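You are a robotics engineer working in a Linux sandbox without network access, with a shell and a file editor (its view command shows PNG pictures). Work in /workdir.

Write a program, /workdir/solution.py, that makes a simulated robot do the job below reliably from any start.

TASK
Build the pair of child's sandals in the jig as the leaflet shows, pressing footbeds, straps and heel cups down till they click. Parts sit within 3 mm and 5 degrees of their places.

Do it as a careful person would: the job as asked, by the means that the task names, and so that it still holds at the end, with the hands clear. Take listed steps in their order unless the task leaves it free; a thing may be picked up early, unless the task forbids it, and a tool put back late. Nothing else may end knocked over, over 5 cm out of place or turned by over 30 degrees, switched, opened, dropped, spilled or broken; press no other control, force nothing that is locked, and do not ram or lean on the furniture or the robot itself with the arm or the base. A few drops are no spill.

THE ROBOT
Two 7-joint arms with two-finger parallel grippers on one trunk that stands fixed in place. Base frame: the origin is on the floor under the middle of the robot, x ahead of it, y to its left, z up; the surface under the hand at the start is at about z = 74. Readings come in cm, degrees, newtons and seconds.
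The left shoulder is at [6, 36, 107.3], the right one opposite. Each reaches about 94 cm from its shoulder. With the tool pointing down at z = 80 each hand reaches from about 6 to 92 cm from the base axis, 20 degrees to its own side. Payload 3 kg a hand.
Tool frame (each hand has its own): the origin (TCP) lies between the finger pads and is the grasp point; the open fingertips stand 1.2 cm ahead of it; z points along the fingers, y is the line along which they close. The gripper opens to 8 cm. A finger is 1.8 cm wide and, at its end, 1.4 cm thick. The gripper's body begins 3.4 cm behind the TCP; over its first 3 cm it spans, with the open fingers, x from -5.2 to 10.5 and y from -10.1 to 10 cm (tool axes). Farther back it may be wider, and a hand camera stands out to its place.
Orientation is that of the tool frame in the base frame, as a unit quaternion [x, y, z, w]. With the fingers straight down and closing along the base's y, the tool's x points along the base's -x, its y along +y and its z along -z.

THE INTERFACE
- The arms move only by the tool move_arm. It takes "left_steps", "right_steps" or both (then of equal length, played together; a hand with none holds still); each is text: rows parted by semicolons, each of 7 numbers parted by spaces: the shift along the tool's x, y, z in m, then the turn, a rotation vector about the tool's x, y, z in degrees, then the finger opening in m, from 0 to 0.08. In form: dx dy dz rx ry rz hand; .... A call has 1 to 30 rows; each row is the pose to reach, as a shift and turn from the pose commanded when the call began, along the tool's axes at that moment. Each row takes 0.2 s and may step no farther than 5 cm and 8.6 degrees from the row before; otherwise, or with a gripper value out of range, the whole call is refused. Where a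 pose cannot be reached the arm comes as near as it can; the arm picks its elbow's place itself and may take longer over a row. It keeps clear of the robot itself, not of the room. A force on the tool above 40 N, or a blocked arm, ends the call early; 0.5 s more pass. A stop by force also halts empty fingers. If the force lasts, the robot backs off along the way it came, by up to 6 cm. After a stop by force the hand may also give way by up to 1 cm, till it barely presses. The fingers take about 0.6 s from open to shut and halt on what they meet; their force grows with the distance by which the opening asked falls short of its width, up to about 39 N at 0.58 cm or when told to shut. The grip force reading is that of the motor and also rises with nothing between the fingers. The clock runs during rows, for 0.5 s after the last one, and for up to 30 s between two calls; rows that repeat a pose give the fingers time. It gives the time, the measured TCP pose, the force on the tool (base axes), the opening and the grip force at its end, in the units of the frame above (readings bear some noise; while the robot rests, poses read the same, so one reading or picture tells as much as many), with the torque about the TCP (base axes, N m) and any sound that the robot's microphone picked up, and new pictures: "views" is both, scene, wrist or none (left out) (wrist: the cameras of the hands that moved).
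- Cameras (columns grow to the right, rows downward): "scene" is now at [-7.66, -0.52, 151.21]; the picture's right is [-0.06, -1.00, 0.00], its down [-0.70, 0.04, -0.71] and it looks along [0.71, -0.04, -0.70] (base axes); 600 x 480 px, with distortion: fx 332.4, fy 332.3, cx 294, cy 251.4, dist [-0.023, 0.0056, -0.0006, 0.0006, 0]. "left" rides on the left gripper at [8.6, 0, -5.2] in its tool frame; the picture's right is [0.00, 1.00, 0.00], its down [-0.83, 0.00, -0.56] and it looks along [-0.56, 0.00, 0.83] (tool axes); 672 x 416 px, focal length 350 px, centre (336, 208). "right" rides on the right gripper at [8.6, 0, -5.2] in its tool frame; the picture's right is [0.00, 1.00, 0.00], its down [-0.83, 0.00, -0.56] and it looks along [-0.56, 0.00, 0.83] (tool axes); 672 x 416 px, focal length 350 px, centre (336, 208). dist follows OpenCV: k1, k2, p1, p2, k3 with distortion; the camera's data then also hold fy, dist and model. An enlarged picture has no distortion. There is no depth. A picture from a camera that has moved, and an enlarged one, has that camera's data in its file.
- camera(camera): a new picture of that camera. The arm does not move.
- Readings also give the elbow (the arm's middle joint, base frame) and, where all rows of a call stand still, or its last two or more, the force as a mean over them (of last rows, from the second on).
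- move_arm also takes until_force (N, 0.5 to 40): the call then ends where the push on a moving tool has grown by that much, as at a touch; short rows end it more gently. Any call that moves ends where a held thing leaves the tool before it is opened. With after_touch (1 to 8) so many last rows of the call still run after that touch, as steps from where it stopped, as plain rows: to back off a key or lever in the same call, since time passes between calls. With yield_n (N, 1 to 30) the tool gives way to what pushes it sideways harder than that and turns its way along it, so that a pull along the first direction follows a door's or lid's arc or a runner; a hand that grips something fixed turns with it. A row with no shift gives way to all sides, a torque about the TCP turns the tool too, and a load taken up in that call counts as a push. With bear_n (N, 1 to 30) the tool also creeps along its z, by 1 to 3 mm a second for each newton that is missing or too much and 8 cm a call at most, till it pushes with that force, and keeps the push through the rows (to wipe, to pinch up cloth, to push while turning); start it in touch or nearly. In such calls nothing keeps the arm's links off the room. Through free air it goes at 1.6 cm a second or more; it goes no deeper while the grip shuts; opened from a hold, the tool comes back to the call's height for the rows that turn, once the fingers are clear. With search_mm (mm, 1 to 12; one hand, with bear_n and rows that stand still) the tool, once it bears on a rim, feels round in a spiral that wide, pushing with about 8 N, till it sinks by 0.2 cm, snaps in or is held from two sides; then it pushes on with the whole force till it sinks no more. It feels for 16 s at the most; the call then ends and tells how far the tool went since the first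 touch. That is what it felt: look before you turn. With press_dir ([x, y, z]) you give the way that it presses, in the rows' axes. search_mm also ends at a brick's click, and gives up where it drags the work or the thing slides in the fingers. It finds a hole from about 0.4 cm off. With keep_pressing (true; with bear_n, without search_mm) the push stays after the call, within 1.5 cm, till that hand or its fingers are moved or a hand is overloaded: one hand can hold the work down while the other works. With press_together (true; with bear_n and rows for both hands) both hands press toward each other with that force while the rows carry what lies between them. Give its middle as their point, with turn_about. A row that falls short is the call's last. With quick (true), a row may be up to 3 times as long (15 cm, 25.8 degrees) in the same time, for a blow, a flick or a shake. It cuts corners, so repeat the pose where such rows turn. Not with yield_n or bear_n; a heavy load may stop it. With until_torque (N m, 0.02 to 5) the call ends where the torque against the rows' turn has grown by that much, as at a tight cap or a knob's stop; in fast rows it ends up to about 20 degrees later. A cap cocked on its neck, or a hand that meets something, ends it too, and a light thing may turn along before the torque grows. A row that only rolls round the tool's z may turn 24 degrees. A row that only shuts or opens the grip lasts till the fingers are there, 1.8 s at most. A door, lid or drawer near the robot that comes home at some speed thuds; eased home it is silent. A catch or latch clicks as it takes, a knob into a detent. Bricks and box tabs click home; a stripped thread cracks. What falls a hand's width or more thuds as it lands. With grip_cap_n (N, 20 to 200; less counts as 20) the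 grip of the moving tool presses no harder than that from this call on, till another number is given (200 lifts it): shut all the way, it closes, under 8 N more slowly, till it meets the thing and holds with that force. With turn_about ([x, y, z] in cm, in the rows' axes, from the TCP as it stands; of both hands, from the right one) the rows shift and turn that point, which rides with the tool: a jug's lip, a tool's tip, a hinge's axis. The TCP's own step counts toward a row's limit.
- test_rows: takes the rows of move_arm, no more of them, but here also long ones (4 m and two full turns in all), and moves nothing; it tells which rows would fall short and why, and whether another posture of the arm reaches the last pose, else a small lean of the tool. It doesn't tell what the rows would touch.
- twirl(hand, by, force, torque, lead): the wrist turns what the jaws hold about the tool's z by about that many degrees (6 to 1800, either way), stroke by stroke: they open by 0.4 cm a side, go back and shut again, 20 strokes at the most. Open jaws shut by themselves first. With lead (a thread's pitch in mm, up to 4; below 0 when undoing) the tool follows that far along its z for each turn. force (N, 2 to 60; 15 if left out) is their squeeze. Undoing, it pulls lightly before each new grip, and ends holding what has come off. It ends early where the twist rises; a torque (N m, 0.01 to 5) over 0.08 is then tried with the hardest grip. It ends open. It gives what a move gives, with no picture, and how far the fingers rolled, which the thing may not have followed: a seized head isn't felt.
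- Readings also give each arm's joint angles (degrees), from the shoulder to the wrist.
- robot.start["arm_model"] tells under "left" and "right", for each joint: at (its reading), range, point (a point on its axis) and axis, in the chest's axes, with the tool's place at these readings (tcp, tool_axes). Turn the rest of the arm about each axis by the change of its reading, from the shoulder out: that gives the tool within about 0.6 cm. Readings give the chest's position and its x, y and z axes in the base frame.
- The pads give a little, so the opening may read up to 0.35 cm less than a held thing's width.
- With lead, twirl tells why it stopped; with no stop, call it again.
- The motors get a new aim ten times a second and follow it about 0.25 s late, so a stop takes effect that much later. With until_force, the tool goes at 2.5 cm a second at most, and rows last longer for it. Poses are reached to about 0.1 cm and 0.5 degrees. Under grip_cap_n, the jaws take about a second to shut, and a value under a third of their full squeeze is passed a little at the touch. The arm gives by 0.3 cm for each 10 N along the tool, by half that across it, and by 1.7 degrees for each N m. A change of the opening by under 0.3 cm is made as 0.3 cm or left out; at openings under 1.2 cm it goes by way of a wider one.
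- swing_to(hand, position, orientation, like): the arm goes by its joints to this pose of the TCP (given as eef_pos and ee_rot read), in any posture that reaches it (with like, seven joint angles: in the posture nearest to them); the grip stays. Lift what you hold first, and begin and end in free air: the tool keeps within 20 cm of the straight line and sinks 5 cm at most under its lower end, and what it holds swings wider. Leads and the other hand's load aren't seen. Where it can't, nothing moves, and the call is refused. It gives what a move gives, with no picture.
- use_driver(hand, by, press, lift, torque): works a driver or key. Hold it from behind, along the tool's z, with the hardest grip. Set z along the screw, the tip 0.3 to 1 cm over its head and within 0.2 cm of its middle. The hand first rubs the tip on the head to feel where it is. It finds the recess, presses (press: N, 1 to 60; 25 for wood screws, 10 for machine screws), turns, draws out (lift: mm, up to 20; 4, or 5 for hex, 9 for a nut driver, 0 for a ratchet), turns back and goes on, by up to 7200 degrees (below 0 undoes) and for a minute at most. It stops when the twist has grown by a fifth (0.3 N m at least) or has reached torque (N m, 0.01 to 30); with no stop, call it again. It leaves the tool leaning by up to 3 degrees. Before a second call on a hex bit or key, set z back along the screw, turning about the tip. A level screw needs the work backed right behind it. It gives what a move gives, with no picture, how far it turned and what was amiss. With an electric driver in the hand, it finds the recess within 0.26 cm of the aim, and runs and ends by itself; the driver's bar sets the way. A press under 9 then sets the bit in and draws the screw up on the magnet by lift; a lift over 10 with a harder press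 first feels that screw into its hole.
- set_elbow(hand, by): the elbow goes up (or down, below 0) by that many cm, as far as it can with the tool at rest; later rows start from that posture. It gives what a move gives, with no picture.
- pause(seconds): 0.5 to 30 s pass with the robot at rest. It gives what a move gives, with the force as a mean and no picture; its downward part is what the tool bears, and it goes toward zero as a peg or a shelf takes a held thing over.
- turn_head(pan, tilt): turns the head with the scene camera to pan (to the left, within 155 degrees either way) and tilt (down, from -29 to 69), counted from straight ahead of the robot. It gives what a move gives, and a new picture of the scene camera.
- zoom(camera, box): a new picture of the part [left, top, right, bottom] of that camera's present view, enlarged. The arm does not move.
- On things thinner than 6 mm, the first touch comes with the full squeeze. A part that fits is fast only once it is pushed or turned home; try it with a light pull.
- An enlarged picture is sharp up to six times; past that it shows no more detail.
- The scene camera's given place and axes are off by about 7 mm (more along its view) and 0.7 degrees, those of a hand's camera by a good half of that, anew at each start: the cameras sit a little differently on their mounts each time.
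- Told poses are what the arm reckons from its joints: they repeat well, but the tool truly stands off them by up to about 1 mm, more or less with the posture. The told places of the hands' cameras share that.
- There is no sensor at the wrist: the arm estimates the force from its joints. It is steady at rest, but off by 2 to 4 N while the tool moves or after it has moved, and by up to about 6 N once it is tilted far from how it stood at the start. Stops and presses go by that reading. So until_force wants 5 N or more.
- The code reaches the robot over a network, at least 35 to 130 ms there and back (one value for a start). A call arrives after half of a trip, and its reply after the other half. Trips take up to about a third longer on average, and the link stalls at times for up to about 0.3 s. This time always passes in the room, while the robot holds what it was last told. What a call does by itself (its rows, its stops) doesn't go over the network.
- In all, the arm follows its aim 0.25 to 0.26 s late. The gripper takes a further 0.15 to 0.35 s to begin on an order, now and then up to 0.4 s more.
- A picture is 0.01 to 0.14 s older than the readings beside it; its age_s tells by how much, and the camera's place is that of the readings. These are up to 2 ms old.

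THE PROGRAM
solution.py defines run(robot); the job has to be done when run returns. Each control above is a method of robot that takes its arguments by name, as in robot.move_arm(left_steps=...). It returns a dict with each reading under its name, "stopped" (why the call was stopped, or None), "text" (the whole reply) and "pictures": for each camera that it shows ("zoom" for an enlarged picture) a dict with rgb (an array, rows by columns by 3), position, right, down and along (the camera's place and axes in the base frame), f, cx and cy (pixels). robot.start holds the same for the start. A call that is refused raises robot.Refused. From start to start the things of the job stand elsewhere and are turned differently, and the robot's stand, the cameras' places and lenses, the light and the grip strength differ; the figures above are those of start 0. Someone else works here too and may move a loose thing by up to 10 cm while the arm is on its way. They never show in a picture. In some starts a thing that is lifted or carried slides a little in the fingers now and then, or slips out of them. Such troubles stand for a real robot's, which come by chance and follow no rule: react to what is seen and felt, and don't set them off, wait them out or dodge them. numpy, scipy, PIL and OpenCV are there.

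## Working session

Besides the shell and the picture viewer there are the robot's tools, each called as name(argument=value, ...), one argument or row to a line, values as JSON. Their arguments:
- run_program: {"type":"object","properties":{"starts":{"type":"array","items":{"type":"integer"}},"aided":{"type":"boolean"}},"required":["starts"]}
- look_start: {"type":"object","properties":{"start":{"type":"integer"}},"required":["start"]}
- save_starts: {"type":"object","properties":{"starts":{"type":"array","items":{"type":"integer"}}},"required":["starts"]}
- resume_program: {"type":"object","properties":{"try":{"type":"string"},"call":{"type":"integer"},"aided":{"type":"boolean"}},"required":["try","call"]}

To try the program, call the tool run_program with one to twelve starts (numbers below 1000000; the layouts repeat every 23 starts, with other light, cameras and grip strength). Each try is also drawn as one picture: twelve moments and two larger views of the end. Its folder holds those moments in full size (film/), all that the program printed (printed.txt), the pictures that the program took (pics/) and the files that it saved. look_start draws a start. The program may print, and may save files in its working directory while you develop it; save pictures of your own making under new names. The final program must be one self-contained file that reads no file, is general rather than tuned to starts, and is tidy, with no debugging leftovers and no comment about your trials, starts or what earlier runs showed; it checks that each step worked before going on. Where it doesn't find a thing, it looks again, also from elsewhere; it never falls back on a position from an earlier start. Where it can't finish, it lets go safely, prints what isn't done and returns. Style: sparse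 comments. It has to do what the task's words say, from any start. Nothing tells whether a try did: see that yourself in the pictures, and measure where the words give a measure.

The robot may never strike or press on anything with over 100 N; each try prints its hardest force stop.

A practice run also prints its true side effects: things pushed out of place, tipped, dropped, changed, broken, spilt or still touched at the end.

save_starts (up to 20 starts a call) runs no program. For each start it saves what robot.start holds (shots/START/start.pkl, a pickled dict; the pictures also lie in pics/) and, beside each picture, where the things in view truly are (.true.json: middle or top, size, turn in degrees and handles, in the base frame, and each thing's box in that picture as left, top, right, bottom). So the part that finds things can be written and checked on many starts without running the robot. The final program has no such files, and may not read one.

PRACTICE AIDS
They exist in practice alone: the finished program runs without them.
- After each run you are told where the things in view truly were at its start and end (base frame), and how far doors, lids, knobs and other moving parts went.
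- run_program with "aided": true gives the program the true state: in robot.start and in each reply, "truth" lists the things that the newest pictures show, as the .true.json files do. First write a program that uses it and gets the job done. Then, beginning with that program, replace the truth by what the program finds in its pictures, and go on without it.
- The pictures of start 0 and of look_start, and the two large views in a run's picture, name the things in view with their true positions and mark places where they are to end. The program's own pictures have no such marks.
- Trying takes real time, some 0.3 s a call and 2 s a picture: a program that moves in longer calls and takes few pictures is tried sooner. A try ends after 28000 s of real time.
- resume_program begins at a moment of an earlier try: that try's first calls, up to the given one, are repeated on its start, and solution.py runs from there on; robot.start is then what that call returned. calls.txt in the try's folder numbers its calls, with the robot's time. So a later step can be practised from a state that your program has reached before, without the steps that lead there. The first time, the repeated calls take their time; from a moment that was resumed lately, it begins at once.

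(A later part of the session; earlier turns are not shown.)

```bash
cd /workdir && sed -n 560,1130p dev/core.py
```

```text
        return self.mask(thing.shape.colour)[free].mean()

    def detect(self, shapes, floor):
        """All things of these shapes, which look alike, that stand upright on the floor."""
        shape, things = shapes[0], []
        turns = [frame(yaw=yaw) for yaw in np.arange(0, 360 / len(shape.turns), 7.5 if shape.flat else 15)]
        for blob, _ in self.blobs(shape, floor + shape.middle[2]):
            size = blob.sum()
            for _ in range(2):
                score, pose = self.match(shape, blob, floor + shape.middle[2], turns)[0]
                if score < 0.3:
                    break
                fits = [Thing(s, *fit([self], s, pose, (1, 1, 0.15, 0.2, 0.2, 15), 0.8)[:2]) for s in shapes]
                thing = max(fits, key=lambda t: t.quality)
                thing.pose = upright(thing.pose, floor)
                if thing.quality > (0.65 if shape.flat else 0.5) and self.framed(thing) > (0.5 if shape.flat else 0.75):
                    things.append(thing)
                blob[self.cover(thing.solid, 3) > 0] = 0
                if blob.sum() < 0.3 * size:
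                    break
        return things


def fit(shots, shape, pose, spread, reach, pivot=None, squeeze=(1.0, 1e-4)):
    """Moves the shape onto its edges in the pictures, which may lie as far off as the reach.

    spread is the leeway of its six freedoms in the pivot's axes; squeeze is its scale along
    the pivot's y, with the leeway of that.
    """
    pivot = pose if pivot is None else pivot
    state, prior = np.zeros(7), np.diag(np.array([*spread, squeeze[1]], float) ** -2)

    def drawn(state):
        return pivot @ twist(state[:6]) @ np.diag([1, squeeze[0] + state[6], 1, 1]) @ inv(pivot) @ pose

    for stage in np.linspace(1, 0, 5):
        poses = [drawn(state + step) for step in np.vstack([np.zeros(7), 1e-3 * np.eye(7)])]
        parts = [shot.measure(shape, poses, max(reach, 0.25) if len(shots) > 1 else reach,
                              max(stage, 0.3 * (len(shots) > 1))) for shot in shots]
        rows = np.vstack(parts)
        slopes, (offset, found, hit, length) = rows[:, :7], rows[:, 7:].T
        if len(rows) < 25 or found.sum() < 15:
            return Fit(pose, 0.0, 0.0, prior, squeeze[0])
        change = np.zeros(7)
        for _ in range(8):
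            miss = slopes @ change - offset
            noise = max(1, 1.5 * np.median(abs(miss[found > 0])))
            weight = found / (noise ** 2 + miss ** 2) * min(1, 120 / found.sum())
            information = slopes.T @ (slopes * weight[:, None]) + prior
            change -= np.linalg.solve(information, slopes.T @ (weight * miss) + prior @ (state + change))
        state = state + change
    good = found * (abs(miss) < hit * len(shots))
    overlays(shots, shape, parts, good)  #DBG
    return Fit(pivot @ twist(state[:6]) @ inv(pivot) @ pose, good.mean(), good @ length, information,
               squeeze[0] + state[6])


def refit(shots, shape, pose, first, shifts, spread, pivot, squeeze):
    """The first fit, unless one that begins at these shifts in the pivot's axes is clearly better."""
    best, mark = first, 1.15 * first.support
    for shift in shifts:
        if best.quality > 0.87:
            break
        found = fit(shots, shape, pivot @ shift @ inv(pivot) @ pose, spread, 0.45, pivot @ shift, squeeze)
        distance, angle = apart(pivot, found.pose @ inv(pose) @ pivot)
        merit = found.support * (1 - 0.08 * distance - 0.003 * angle)
        if distance < 2.5 and merit > mark and found.quality > first.quality + 0.15:
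            best, mark = found, merit
    return best


def crossing(shots, blobs):
    """The point nearest to the lines of sight to the middles of the blobs."""
    rays = [shot.ray(np.mean(np.nonzero(blob), axis=1)[::-1]) for shot, blob in zip(shots, blobs)]
    across = [np.eye(3) - np.outer(ray, ray) / (ray @ ray) for ray in rays]
    return np.linalg.lstsq(sum(across), sum(a @ shot.camera[:3, 3] for a, shot in zip(across, shots)), rcond=None)[0]


# ---------------------------------------------------------------- free space

class Relief:
    """Height map of the table with the things on it."""
    CELL, CORNER, SIZE = 0.2, np.array([30.0, -75.0]), (750, 500)

    def __init__(self, floor, things):
        heights = np.full(self.SIZE, floor, np.float32)
        for piece in sorted((piece for thing in things for piece in thing.solid), key=lambda p: p[:, 2].max()):
            fill(heights, self.cells(piece), float(piece[:, 2].max()))
        self.maps = {0: heights}

    def cells(self, points):
        return (points[:, :2] - self.CORNER) / self.CELL

    def gap(self, points, margin):
        """How far the points stay above everything within the margin around them."""
        if margin not in self.maps:
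            self.maps[margin] = grown(self.maps[0], margin / self.CELL)
        return (points[:, 2] - lookup(self.maps[margin], self.cells(points))).min()


# ---------------------------------------------------------------- moving

class Arm:
    def __init__(self, robot, side):
        self.robot, self.side, self.name = robot, side, FEET[side]
        self.shoulder = np.array(robot.start["chest position"]) + robot.start["arm_model"][self.name]["point"][0]
        self.rest, self.mount = np.array([60, 39 * side, TABLE + 22]), np.eye(4)
        self.cast = colour_cast(robot.start["pictures"][self.name]["rgb"])
        self.read(robot.start)
        self.aim, self.moves, self.opening = self.pose, 1, min(self.width, 8.0)
        self.clicks = 0
        self.held = None

    def call(self, control, **arguments):
        reply = getattr(self.robot, control)(**arguments)
        self.clicks += any(sound in str(reply.get("heard")) for sound in ("snap", "click"))
        if self.name + "_eef_pos" in reply:
            self.read(reply)
        return reply

    def read(self, reply):
        self.pose = frame(*reply[self.name + "_eef_pos"])
        self.pose[:3, :3] = Rotation.from_quat(reply[self.name + "_ee_rot"]).as_matrix()
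        self.force = np.array(reply[self.name + "_force"])
        self.width = reply[self.name + "_width"]
        self.joints = reply[self.name + "_joint angles"]

    def roll(self, tool):
        """The spin that the wrist needs, counted from the plane of the arm."""
        out = tool[:2, 3] - self.shoulder[:2]
        bearing = np.degrees(np.arctan2(out[1], out[0]))
        return wrap(self.side * (lean_and_spin(tool)[1] - bearing), -45), bearing

    def stretch(self, tool):
        """The least distance from the shoulder to the wrist."""
        out = tool[:3, 3] - 20.7 * tool[:3, 2] - self.shoulder
        along = out @ tool[:3, 2]
        return np.hypot(along, np.sqrt(out @ out - along ** 2) - 8.8)

    def strain(self, tool):
        stretch = self.stretch(tool)
        if stretch > 71.2:
            return np.inf
        roll = self.roll(tool)[0]
        if not -207 < roll < 115:
            return np.inf
        return (max(0, stretch - 68) ** 2 + (max(0, -185 - roll, roll - 90) / 8) ** 2 + abs(roll + 60) / 200
                + max(0, 34 - stretch) ** 2)

    def within_reach(self, tool):
        while self.stretch(tool) > 69.5:
            back = self.shoulder - tool[:3, 3]
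            tool = frame(*back / norm(back)) @ tool
        return tool

    def line(self, start, goal, step=3.0):
        """Eased poses from start to goal, spinning the way that the wrist allows."""
        ends = []
        for tool in start, goal:
            roll, bearing = self.roll(tool)
            ends.append(np.r_[tool[:3, 3], lean_and_spin(tool)[0], self.side * roll + bearing])
        change = ends[1] - ends[0]
        count = int(max(norm(change[:3]) / step, (norm(change[3:6]) + abs(change[6])) / 5.4)) + 1
        shares = np.arange(1, count + 1) / count
        return [twist(at[:6]) @ frame(yaw=at[6]) @ DOWN
                for at in ends[0] + np.outer(shares ** 2 * (3 - 2 * shares), change)]

    def play(self, poses, **options):
        """Runs through the poses; returns why it stopped short, if it did."""
        while poses:
            rows = []
            for pose in poses[:30]:
                row = untwist(inv(self.aim) @ pose)
                if norm(row[3:]) > 165:
                    break
                rows.append([*row[:3] / 100, *row[3:], self.opening / 100])
            text = "; ".join(" ".join("%.5f" % value for value in row) for row in rows)
            reply = self.call("move_arm", **{self.name + "_steps": text}, **options)
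            if reply["stopped"]:
                self.aim, self.moves = self.pose, 0
                return reply["stopped"]
            self.aim, poses = poses[len(rows) - 1], poses[len(rows):]
        return None

    def settle(self):
        """In free air, lets the readings mend what is known of the commanded pose."""
        self.moves += 1
        miss = untwist(inv(self.aim) @ self.pose)
        self.aim = self.aim @ twist(miss * max(0.15, 1 / self.moves))

    def move(self, *goals, opening=None, step=3.0):
        self.opening = self.opening if opening is None else min(opening, 8.0)
        poses = [self.aim]
        for goal in goals:
            poses += self.line(poses[-1], goal, step)
        stopped = self.play(poses[1:] + poses[-1:])
        if stopped:
            raise Trouble("the %s hand was stopped: %s" % (self.name, stopped))
        distance, angle = apart(self.pose, goals[-1])
        if distance > (0.6 if self.moves else 1.0) or angle > 2.5:
            dbg("short", pp(self.pose), pp(goals[-1]))  #DBG
            self.aim, self.moves = self.pose, 0
            raise Trouble("the %s hand fell short" % self.name)
        self.settle()

    def feel(self, goal, force, step=0.25):
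        """Goes toward the goal till it is there or meets that force; tells whether it met it."""
        return bool(self.play(self.line(self.aim, goal, step) + [goal], until_force=force))

    def bear(self, poses, force, **options):
        """Runs through the poses while it presses straight down."""
        self.play(poses, bear_n=force, press_dir=(-self.aim[2, :3]).tolist(), **options)
        self.aim, self.moves = self.pose, 0

    def push_home(self, goal, forces):
        """Presses down, harder each time, till something clicks."""
        clicks = self.clicks
        for force in forces:
            if self.clicks == clicks:
                self.feel(raised(goal, -2.6), force, 0.12)
                dbg("  pressed", force, self.pose[:3, 3] - goal[:3, 3], self.force)  #DBG

    def raise_elbow(self):
        if abs(self.joints[2]) > 25:
            try:
                self.call("set_elbow", hand=self.name, by=20)
            except self.robot.Refused:
                pass

    def grip(self, opening, force=20):
        self.opening = min(opening, 8.0)
        for _ in range(3):
            if not self.play([self.aim] * 3, grip_cap_n=force):
                break

    def holding(self):
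        return self.held is not None and self.width > 0.3 * self.held.width

    def steady(self):
        """Waits till the foam between the fingers has stopped giving."""
        for _ in range(6):
            width = self.width
            self.play([self.aim] * 2)
            if abs(self.width - width) < 0.04:
                break

    def look(self, points=None):
        """A picture, enlarged round the points if there are any."""
        if points is not None:
            seen = apply(inv(self.pose @ CAMERA @ self.mount), points)
            uv = np.clip([336, 208] + 350 * seen[:, :2] / np.maximum(seen[:, 2:], 1), 0, [672, 416])
            low, high = np.maximum(uv.min(0) - 14, 0), np.minimum(uv.max(0) + 14, [672, 416])
            if (high - low).min() > 40 and ((high - low) / [672, 416]).max() < 0.9:
                reply = self.call("zoom", camera=self.name, box=[int(edge) for edge in (*low, *high)])
                return Shot(reply["pictures"]["zoom"], self)
        return Shot(self.call("camera", camera=self.name)["pictures"][self.name], self)


def padded(points, by):
    """The points, shifted by that much to all four sides."""
    return (points[:, None] + block((-by, by), (-by, by), (0,))).reshape(-1, 3)


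# ---------------------------------------------------------------- the job

Plan = namedtuple("Plan", "cost arm grip width opening source goal")
NO_PLAN = Plan(np.inf, *[None] * 6)
# The hand, its place and its yaw for each look over the table.
LOOKOUTS = ((1, 60, 25, 0), (-1, 60, -32, 0), (-1, 58, -4, 0), (1, 52, 36, 0), (-1, 52, -42, 0),
            (1, 68, 28, -35), (-1, 68, -32, 35), (1, 48, 5, 0))
SLIDES = [twist([x, 0, z, 0, turn, 0]) for turn in (0, 8, -8) for x, z in ((0, 0), (0, 0.6), (0.6, 0), (-0.6, 0))]
TUMBLES = [frame(yaw=yaw) @ twist([0, 0, 0, roll, 0, 0]) @ pitch(angle)
           for yaw, roll, angle in product(range(0, 360, 20), (0, 45, 90), range(0, 360, 30))]


class Job:
    def __init__(self, robot):
        self.arms = [Arm(robot, side) for side in FEET]
        self.troubles = (Trouble, robot.Refused)
        self.floor, self.room = TABLE, (-62, 56)
        self.jig = self.leaflet = self.field = None
        self.loose, self.placed, self.shunned = [], {}, []
        self.done, self.doubtful = set(), []
        self.waiting, self.swapped = {}, Counter()

    # ---- getting about

    def relief(self, *without, extra=()):
        things = [self.jig, self.leaflet, *self.loose, *self.placed.values(), *extra]
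        return Relief(self.floor, [thing for thing in things if thing and thing not in without])

    def use(self, arm):
        for other in self.arms:
            if other is not arm:
                self.park(other)
        arm.raise_elbow()

    def park(self, arm):
        if norm(arm.pose[:3, 3] - arm.rest) > 2:
            flipped = arm.roll(arm.pose)[0] < -110
            self.travel(arm, tool_pose(arm.rest, spin=-160 * arm.side * flipped))

    def travel(self, arm, goal, opening=None):
        """Up, across and down, by a detour toward the robot where the direct way would go high."""
        relief = self.relief()
        points = np.vstack([finger_points(max(arm.width, opening or 0), 0), BODY])
        if arm.held:
            points = np.vstack([points, arm.held.points[::5]])
        start, routes = arm.aim, []
        for back, inward in (0, 0), (8, 0), (16, 0), (0, 1), (8, 1), (16, 1):
            stops = [start, goal]
            if back or inward:
                stops[1:1] = [frame(-min(back, max(0, end[0, 3] - 52)), inward * (np.clip(end[1, 3], -42, 38) - end[1, 3]))
                              @ end for end in stops]
            way = [start] + [pose for a, b in zip(stops, stops[1:]) for pose in arm.line(a, b, 2)]
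            swept = np.array([apply(pose, points) for pose in way])
            gaps = np.array([relief.gap(at, 1.5) for at in swept])
            cost = 0.4 * back + inward + 20 * max(0, swept[..., 1].max() - self.room[1], self.room[0] - swept[..., 1].min())
            if gaps.min() < 1.2:
                cruise = max(pose[2, 3] + 1.8 - gap for pose, gap in zip(way, gaps))
                cost += max(0, cruise - min(start[2, 3], goal[2, 3]))
                stops = [start] + [raised(stop, max(0, cruise - stop[2, 3])) for stop in stops] + [goal]
            routes.append((cost, stops[1:]))
            if cost < 3:
                break
        arm.move(*min(routes, key=lambda route: route[0])[1], opening=opening, step=1.8 if arm.held else 3.2)

    def viewpoint(self, arm, target, distance, yaw, tilt, spin):
        """A tool pose whose camera looks at the target, as nearly as there is room and reach."""
        tool = tool_pose((0, 0, 0), yaw, tilt, spin)
        tool = arm.within_reach(frame(*target - apply(tool @ CAMERA, np.array([0, -0.08, 1]) * distance)) @ tool)
        ys, relief = apply(tool, HAND)[:, 1], self.relief()
        tool = frame(y=min(0, self.room[1] - 2 - ys.max()) + max(0, self.room[0] + 2 - ys.min())) @ tool
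        while relief.gap(apply(tool, HAND), 1.5) < 2:
            tool = frame(-0.5, 0, 1) @ tool
        return tool

    def view_from(self, arm, *view):
        self.travel(arm, self.viewpoint(arm, *view), 8)

    # ---- finding things

    def overview(self, side, x, y, yaw):
        arm = self.arms[side < 0]
        self.use(arm)
        self.travel(arm, arm.within_reach(tool_pose((x, y, self.floor + 26), yaw, 3)), 8)
        return arm.look()

    def find_jig(self):
        for lookout in (-1, 56, -5, 0), (1, 56, 10, 0), *LOOKOUTS:
            shot = self.overview(*lookout)
            for blob, _ in shot.blobs(JIG, self.floor + BOARD):
                turns = [frame(yaw=yaw) for yaw in range(-40, 41, 4)]
                _, pose = shot.match(JIG, blob, self.floor + BOARD / 2, turns)[0]
                found = fit([shot], JIG, pose, (1, 1, 0.5, 0.5, 0.5, 5), 1.0)
                if found.quality > 0.6:
                    self.jig = Thing(JIG, upright(found.pose, self.floor + BOARD))
                    self.room = (min(self.room[0], found.pose[1, 3] - 61), max(self.room[1], found.pose[1, 3] + 60))
                    dbg("jig", pp(found.pose), found.quality)  #DBG
                    return self.find_leaflet([shot])
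        raise Trouble("the jig was not found")

    def find_leaflet(self, shots):
        """By the straight foot of the white card behind the jig."""
        plane = self.jig.pose @ frame(z=-BOARD)
        xs, ys = np.arange(7, 32, 0.25), np.arange(-48, 48, 0.25)
        foot = np.zeros((10, 184), np.float32)
        foot[5:, 8:-8] = 1
        masks = [np.float32(shot.mask("white") * 2.0 - 1) * (shot.blind == 0) for shot in shots]
        best = (200, plane @ frame(11.5))
        for yaw in range(-25, 26):
            grid = apply(plane @ frame(yaw=yaw), block(xs, ys, (0,)))
            votes = sum(lookup(mask, shot.project(grid)) for mask, shot in zip(masks, shots))
            votes = np.float32(np.sign(votes)).reshape(len(xs), len(ys))
            score = cv2.matchTemplate(votes, foot, cv2.TM_CCORR)
            score -= cv2.matchTemplate(np.float32(votes > 0), 1 - foot, cv2.TM_CCORR)
            _, top, _, (col, row) = cv2.minMaxLoc(score)
            if top > best[0]:
                best = (top, plane @ frame(yaw=yaw) @ frame(xs[row] + 1.1, ys[col] + 22.9))
        dbg("leaflet", best[0], pp(best[1]), apply(best[1], np.array([9.65, 0, 0])))  #DBG
        self.leaflet = Thing(LEAFLET, best[1])

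    def calibrate(self, arm):
        """Finds how the camera sits on its mount, from views of the jig all round; returns the table's height."""
        self.use(arm)
        views = []
        for tilt, spin, distance, aside in ((10, 0, 29, 13), (10, 0, 29, -11), (0, 0, 20, 0), (12, 90, 24, 0),
                                            (12, 180, 21, 4), (28, 180, 26, -5)):
            try:
                self.view_from(arm, self.jig.pose[:3, 3] + [0, aside * arm.side, 0], distance,
                               heading(self.jig.pose), tilt, -arm.side * spin)
            except self.troubles:
                continue
            shot = arm.look(self.jig.points)
            found = fit([shot], JIG, self.jig.pose, (2, 2, 2, 2, 2, 3), 1.2)
            found = fit([shot], JIG, found.pose, (2, 2, 2, 2, 2, 3), 0.3)
            if found.quality < 0.85: dbg("  view", pp(found.pose), found.quality)  #DBG
            if found.quality > 0.55:
                doubt = inv(found.information)[:6, :6] + np.diag([0.03] * 3 + [0.04] * 3) ** 2
                views.append((shot.told, shot.view @ found.pose, np.linalg.cholesky(inv(doubt)).T))
        if len(views) < 3:
            raise Trouble("the %s camera did not see the jig well" % arm.name)

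        def misses(x):
            seen = [weight @ untwist(inv(frame(*x[6:])) @ told @ twist(x[:6]) @ jig) for told, jig, weight in views]
            return np.r_[np.concatenate(seen), x[:6] / 0.4, (x[8] - self.floor - BOARD) / 0.15]

        start = np.r_[np.zeros(6), self.jig.pose[:3, 3], heading(self.jig.pose)]
        x = least_squares(misses, start, loss="soft_l1", f_scale=2).x
        arm.mount, self.jig.pose = twist(x[:6]), frame(*x[6:])
        dbg("calibrated", arm.name, len(views), x, np.std(misses(x)))  #DBG
        return x[8] - BOARD

    def open_sides(self, index):
        return [side for side in FEET if (index, side) not in self.placed]

    def wanted(self, index):
        return list(dict.fromkeys(STEPS[index].shapes[side] for side in self.open_sides(index)))

    def lying(self, index):
        return [thing for thing in self.loose if thing.shape in KINDS[index]]

    def missing(self, index):
        shapes = Counter(STEPS[index].shapes[side] for side in self.open_sides(index))
        return list(shapes - Counter(thing.shape for thing in self.loose))

    def fallen(self, thing):
        return slant(thing.pose) > 0.5 or abs(thing.pose[2, 3] - self.floor) > 0.05

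    def over_jig(self, thing):
        return (abs(apply(inv(self.jig.pose), thing.points)[:, :2]) < (9.6, 10)).all(1).any()

    def apart_from(self, shot, shape, things):
        """The picture without the leaflet and without those of the things that look like the shape."""
        return shot.without([self.leaflet, *[thing for thing in things if thing.shape.colour == shape.colour]])

    def observe(self, shot):
        """Brings the list of loose parts up to date; returns those that this picture shows."""
        seen = []
        for index in range(len(STEPS)):
            shapes, old, keep = self.wanted(index), self.lying(index), []
            if not shapes:
                continue
            view = self.apart_from(shot, shapes[0], self.placed.values())
            fresh = [thing for thing in view.detect(shapes, self.floor) if not self.over_jig(thing)]
            for thing in old:
                if self.fallen(thing) and fit([view], thing.shape, thing.pose, [0.15] * 3 + [1.5] * 3, 0.3).quality > 0.45:
                    fresh = [thing] + [other for other in fresh if norm(other.middle - thing.middle) > 2.5]
            for thing in sorted(fresh, key=lambda t: -t.quality) + old:
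                twin = next((other for other in keep if norm(thing.middle - other.middle) < 2), None)
                if twin is None:
                    others = [other for other in [*self.loose, *self.placed.values()] if other not in old]
                    share = 1 if thing in fresh else view.without(others).shows(thing)
                    if share is None or share > 0.4:
                        keep.append(thing)
                elif twin.shape is not thing.shape and twin.quality < min(0.8, thing.quality):
                    keep[keep.index(twin)] = thing
            keep = keep[:len(self.open_sides(index)) + 1]
            self.loose = [thing for thing in self.loose if thing not in old] + keep
            seen += [thing for thing in keep if thing in fresh]
        return seen

    def examine(self, index, spot):
        """Looks from three sides for a part that lies anyhow near the spot."""
        shapes, shots, blobs = self.wanted(index), [], []
        shape, known = shapes[0], [*self.placed.values(), *self.loose]
        arm = min(self.arms, key=lambda hand: norm(spot - hand.shoulder))
        self.use(arm)
        bearing = 0.6 * arm.roll(frame(*spot) @ DOWN)[1]
        for yaw, tilt, spin in (0, 22, 180), (45 * arm.side, 8, 0), (-45 * arm.side, 8, 0):
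            try:
                self.view_from(arm, spot, 15 + 1.3 * shape.radius, bearing + yaw, tilt, spin)
            except self.troubles:
                continue
            region = spot + block(*[(-shape.radius - 2.5, shape.radius + 2.5)] * 2, (-2, 2))
            shot = self.apart_from(arm.look(region), shape, known)
            blob = shot.mask(shape.colour) & shot.cover([region])
            patches = [patch for patch, at in shot.blobs(shape, spot[2]) if norm(at - spot) < shape.radius + 4]
            if patches:
                shots.append(shot)
                blobs.append(patches[0] | blob & grown(patches[0], shot.scale(spot)))
                middle = np.mean(np.nonzero(blobs[-1]), axis=1)[::-1]
                spot = crossing(shots, blobs) if len(shots) > 1 else shot.ground(middle, spot[2])
                spot[2] = np.clip(spot[2], self.floor + 0.5, self.floor + 7)
        turns = [frame(yaw=yaw) for yaw in range(0, 360, 6)] if shape.flat else TUMBLES
        found = []
        for shot, blob in zip(shots, blobs) if len(shots) > 1 else ():
            for (_, pose), kind in product(shot.match(shape, blob, spot[2], turns)[:2 if shape.flat else 8], shapes):
                for spread, reach in ((1, 1, 1, 15, 15, 15), 0.9), ((0.5, 0.5, 0.5, 8, 8, 8), 0.45):
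                    result = fit(shots, kind, pose, spread, reach, pose @ frame(*kind.middle))
                    pose = result.pose
                if apply(pose, kind.points)[:, 2].min() > self.floor - 0.5:
                    found.append((result.support * result.quality, Thing(kind, pose, result.quality)))
        _, thing = max(found, key=lambda pair: pair[0], default=(0, None))
        dbg("EXAMINED", shape.name, spot, len(shots), *((thing.shape.name, pp(thing.pose), thing.quality) if thing else ()), _n[0])  #DBG
        if thing:  #DBG
            for shot in shots: shot.__dict__.pop("_im", None); shot._root.__dict__.pop("_im", None)  #DBG
            fit(shots, thing.shape, thing.pose, [0.01] * 6, 0.2)  #DBG
        if thing and thing.quality > 0.4:
            if slant(thing.pose) < (1.2 if shape.flat else 6) and abs(thing.pose[2, 3] - self.floor) < 0.3:
                thing.pose = upright(thing.pose, self.floor)
            self.loose.append(thing)

    def examine_again(self, things, index):
        for thing in things:
            self.loose.remove(thing)
            self.examine(index, thing.middle)

    def survey(self, index):
        """Looks over the table, from more and more places, till the parts of this step are found."""
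        self.examine_again([thing for thing in self.lying(index) if thing.quality == 0], index)
        tried = []
        for lookout in LOOKOUTS:
            if not self.missing(index):
                break
            shot, known = self.overview(*lookout), self.lying(index)
            self.observe(shot)
            self.examine_again([thing for thing in self.lying(index)
                                if all(norm(thing.middle - other.middle) > 1.5 for other in known)], index)
            for shape in self.missing(index)[:1]:
                rest = self.apart_from(shot, shape, [*self.placed.values(), *self.loose])
                spots = [spot for _, spot in rest.blobs(shape, self.floor + 1.5) if abs(spot[1] - self.jig.pose[1, 3]) < 54]
                for spot in [spot for spot in spots if all(norm(spot - other) > 3 for other in tried)][:1]:
                    tried.append(spot)
                    self.examine(index, spot)

    # ---- planning

    def seat(self, index, side):
        step = STEPS[index]
        if step.base is None:
            return self.jig.pose @ frame(0, side * SPACING)
        return self.placed[step.base, side].pose @ step.seat

    def home(self, index, side):
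        """The seat as it is with the sandal in the very middle of its place."""
        step = STEPS[index]
        return self.seat(index, side) if step.base is None else self.home(step.base, side) @ step.seat

    def stance(self, arm, relief, poses, grip, width, opening):
        """The cheapest of these poses of a part to hold it at, and its cost."""
        best, tools = (np.inf, None), np.array(poses) @ grip
        leans = lean_cost(-tools[:, 2, 2])
        for i in np.argsort(leans):
            if leans[i] >= best[0]:
                break
            cost = leans[i] + arm.strain(tools[i])
            if cost < best[0]:
                tips, body = apply(tools[i], finger_points(opening, width)), apply(tools[i], BODY)
                room = min(self.room[1] - body[:, 1].max(), body[:, 1].min() - self.room[0])
                if room > 0 and relief.gap(tips, 0.2) > 0.1 and relief.gap(body, 0.6) > 0.4:
                    cost += 3 * (relief.gap(tips, 0.6) < 0.1) + 3 * (relief.gap(body, 1.6) < 0.9) + max(0, 4 - room)
                    cost += sum(4 for other, bad in self.shunned if other is arm and np.dot(apart(tools[i], bad), (1, 0.2)) < 1.9)
                    best = min(best, (cost, poses[i]), key=lambda pair: pair[0])
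        return best

    def plan(self, thing, goals, relief, firmly=False):
        """The cheapest hand and grip that take the part to one of the goals."""
        best = NO_PLAN
        sources, goals = (np.array([pose @ turn for pose in poses for turn in thing.shape.turns])
                          for poses in ([thing.pose], goals))
        costs, holds, widths, firm = GRIPS[thing.shape]
        costs = np.where(firm | (not firmly), costs, np.inf)
        least = costs + sum(lean_cost(-holds[:, :3, 2] @ poses[:, 2, :3].T).min(1) for poses in (sources, goals))
        for i in np.argsort(least):
            for arm, play in product(self.arms, (1.4, 0.6)):
                cost = costs[i] + 3 * (play < 1)
                if least[i] + 3 * (play < 1) < best.cost:
                    first, start = self.stance(arm, relief, sources, holds[i], widths[i], widths[i] + play)
                    if cost + first < best.cost:
                        second, end = self.stance(arm, relief, goals, holds[i], widths[i], widths[i] + 0.6)
```

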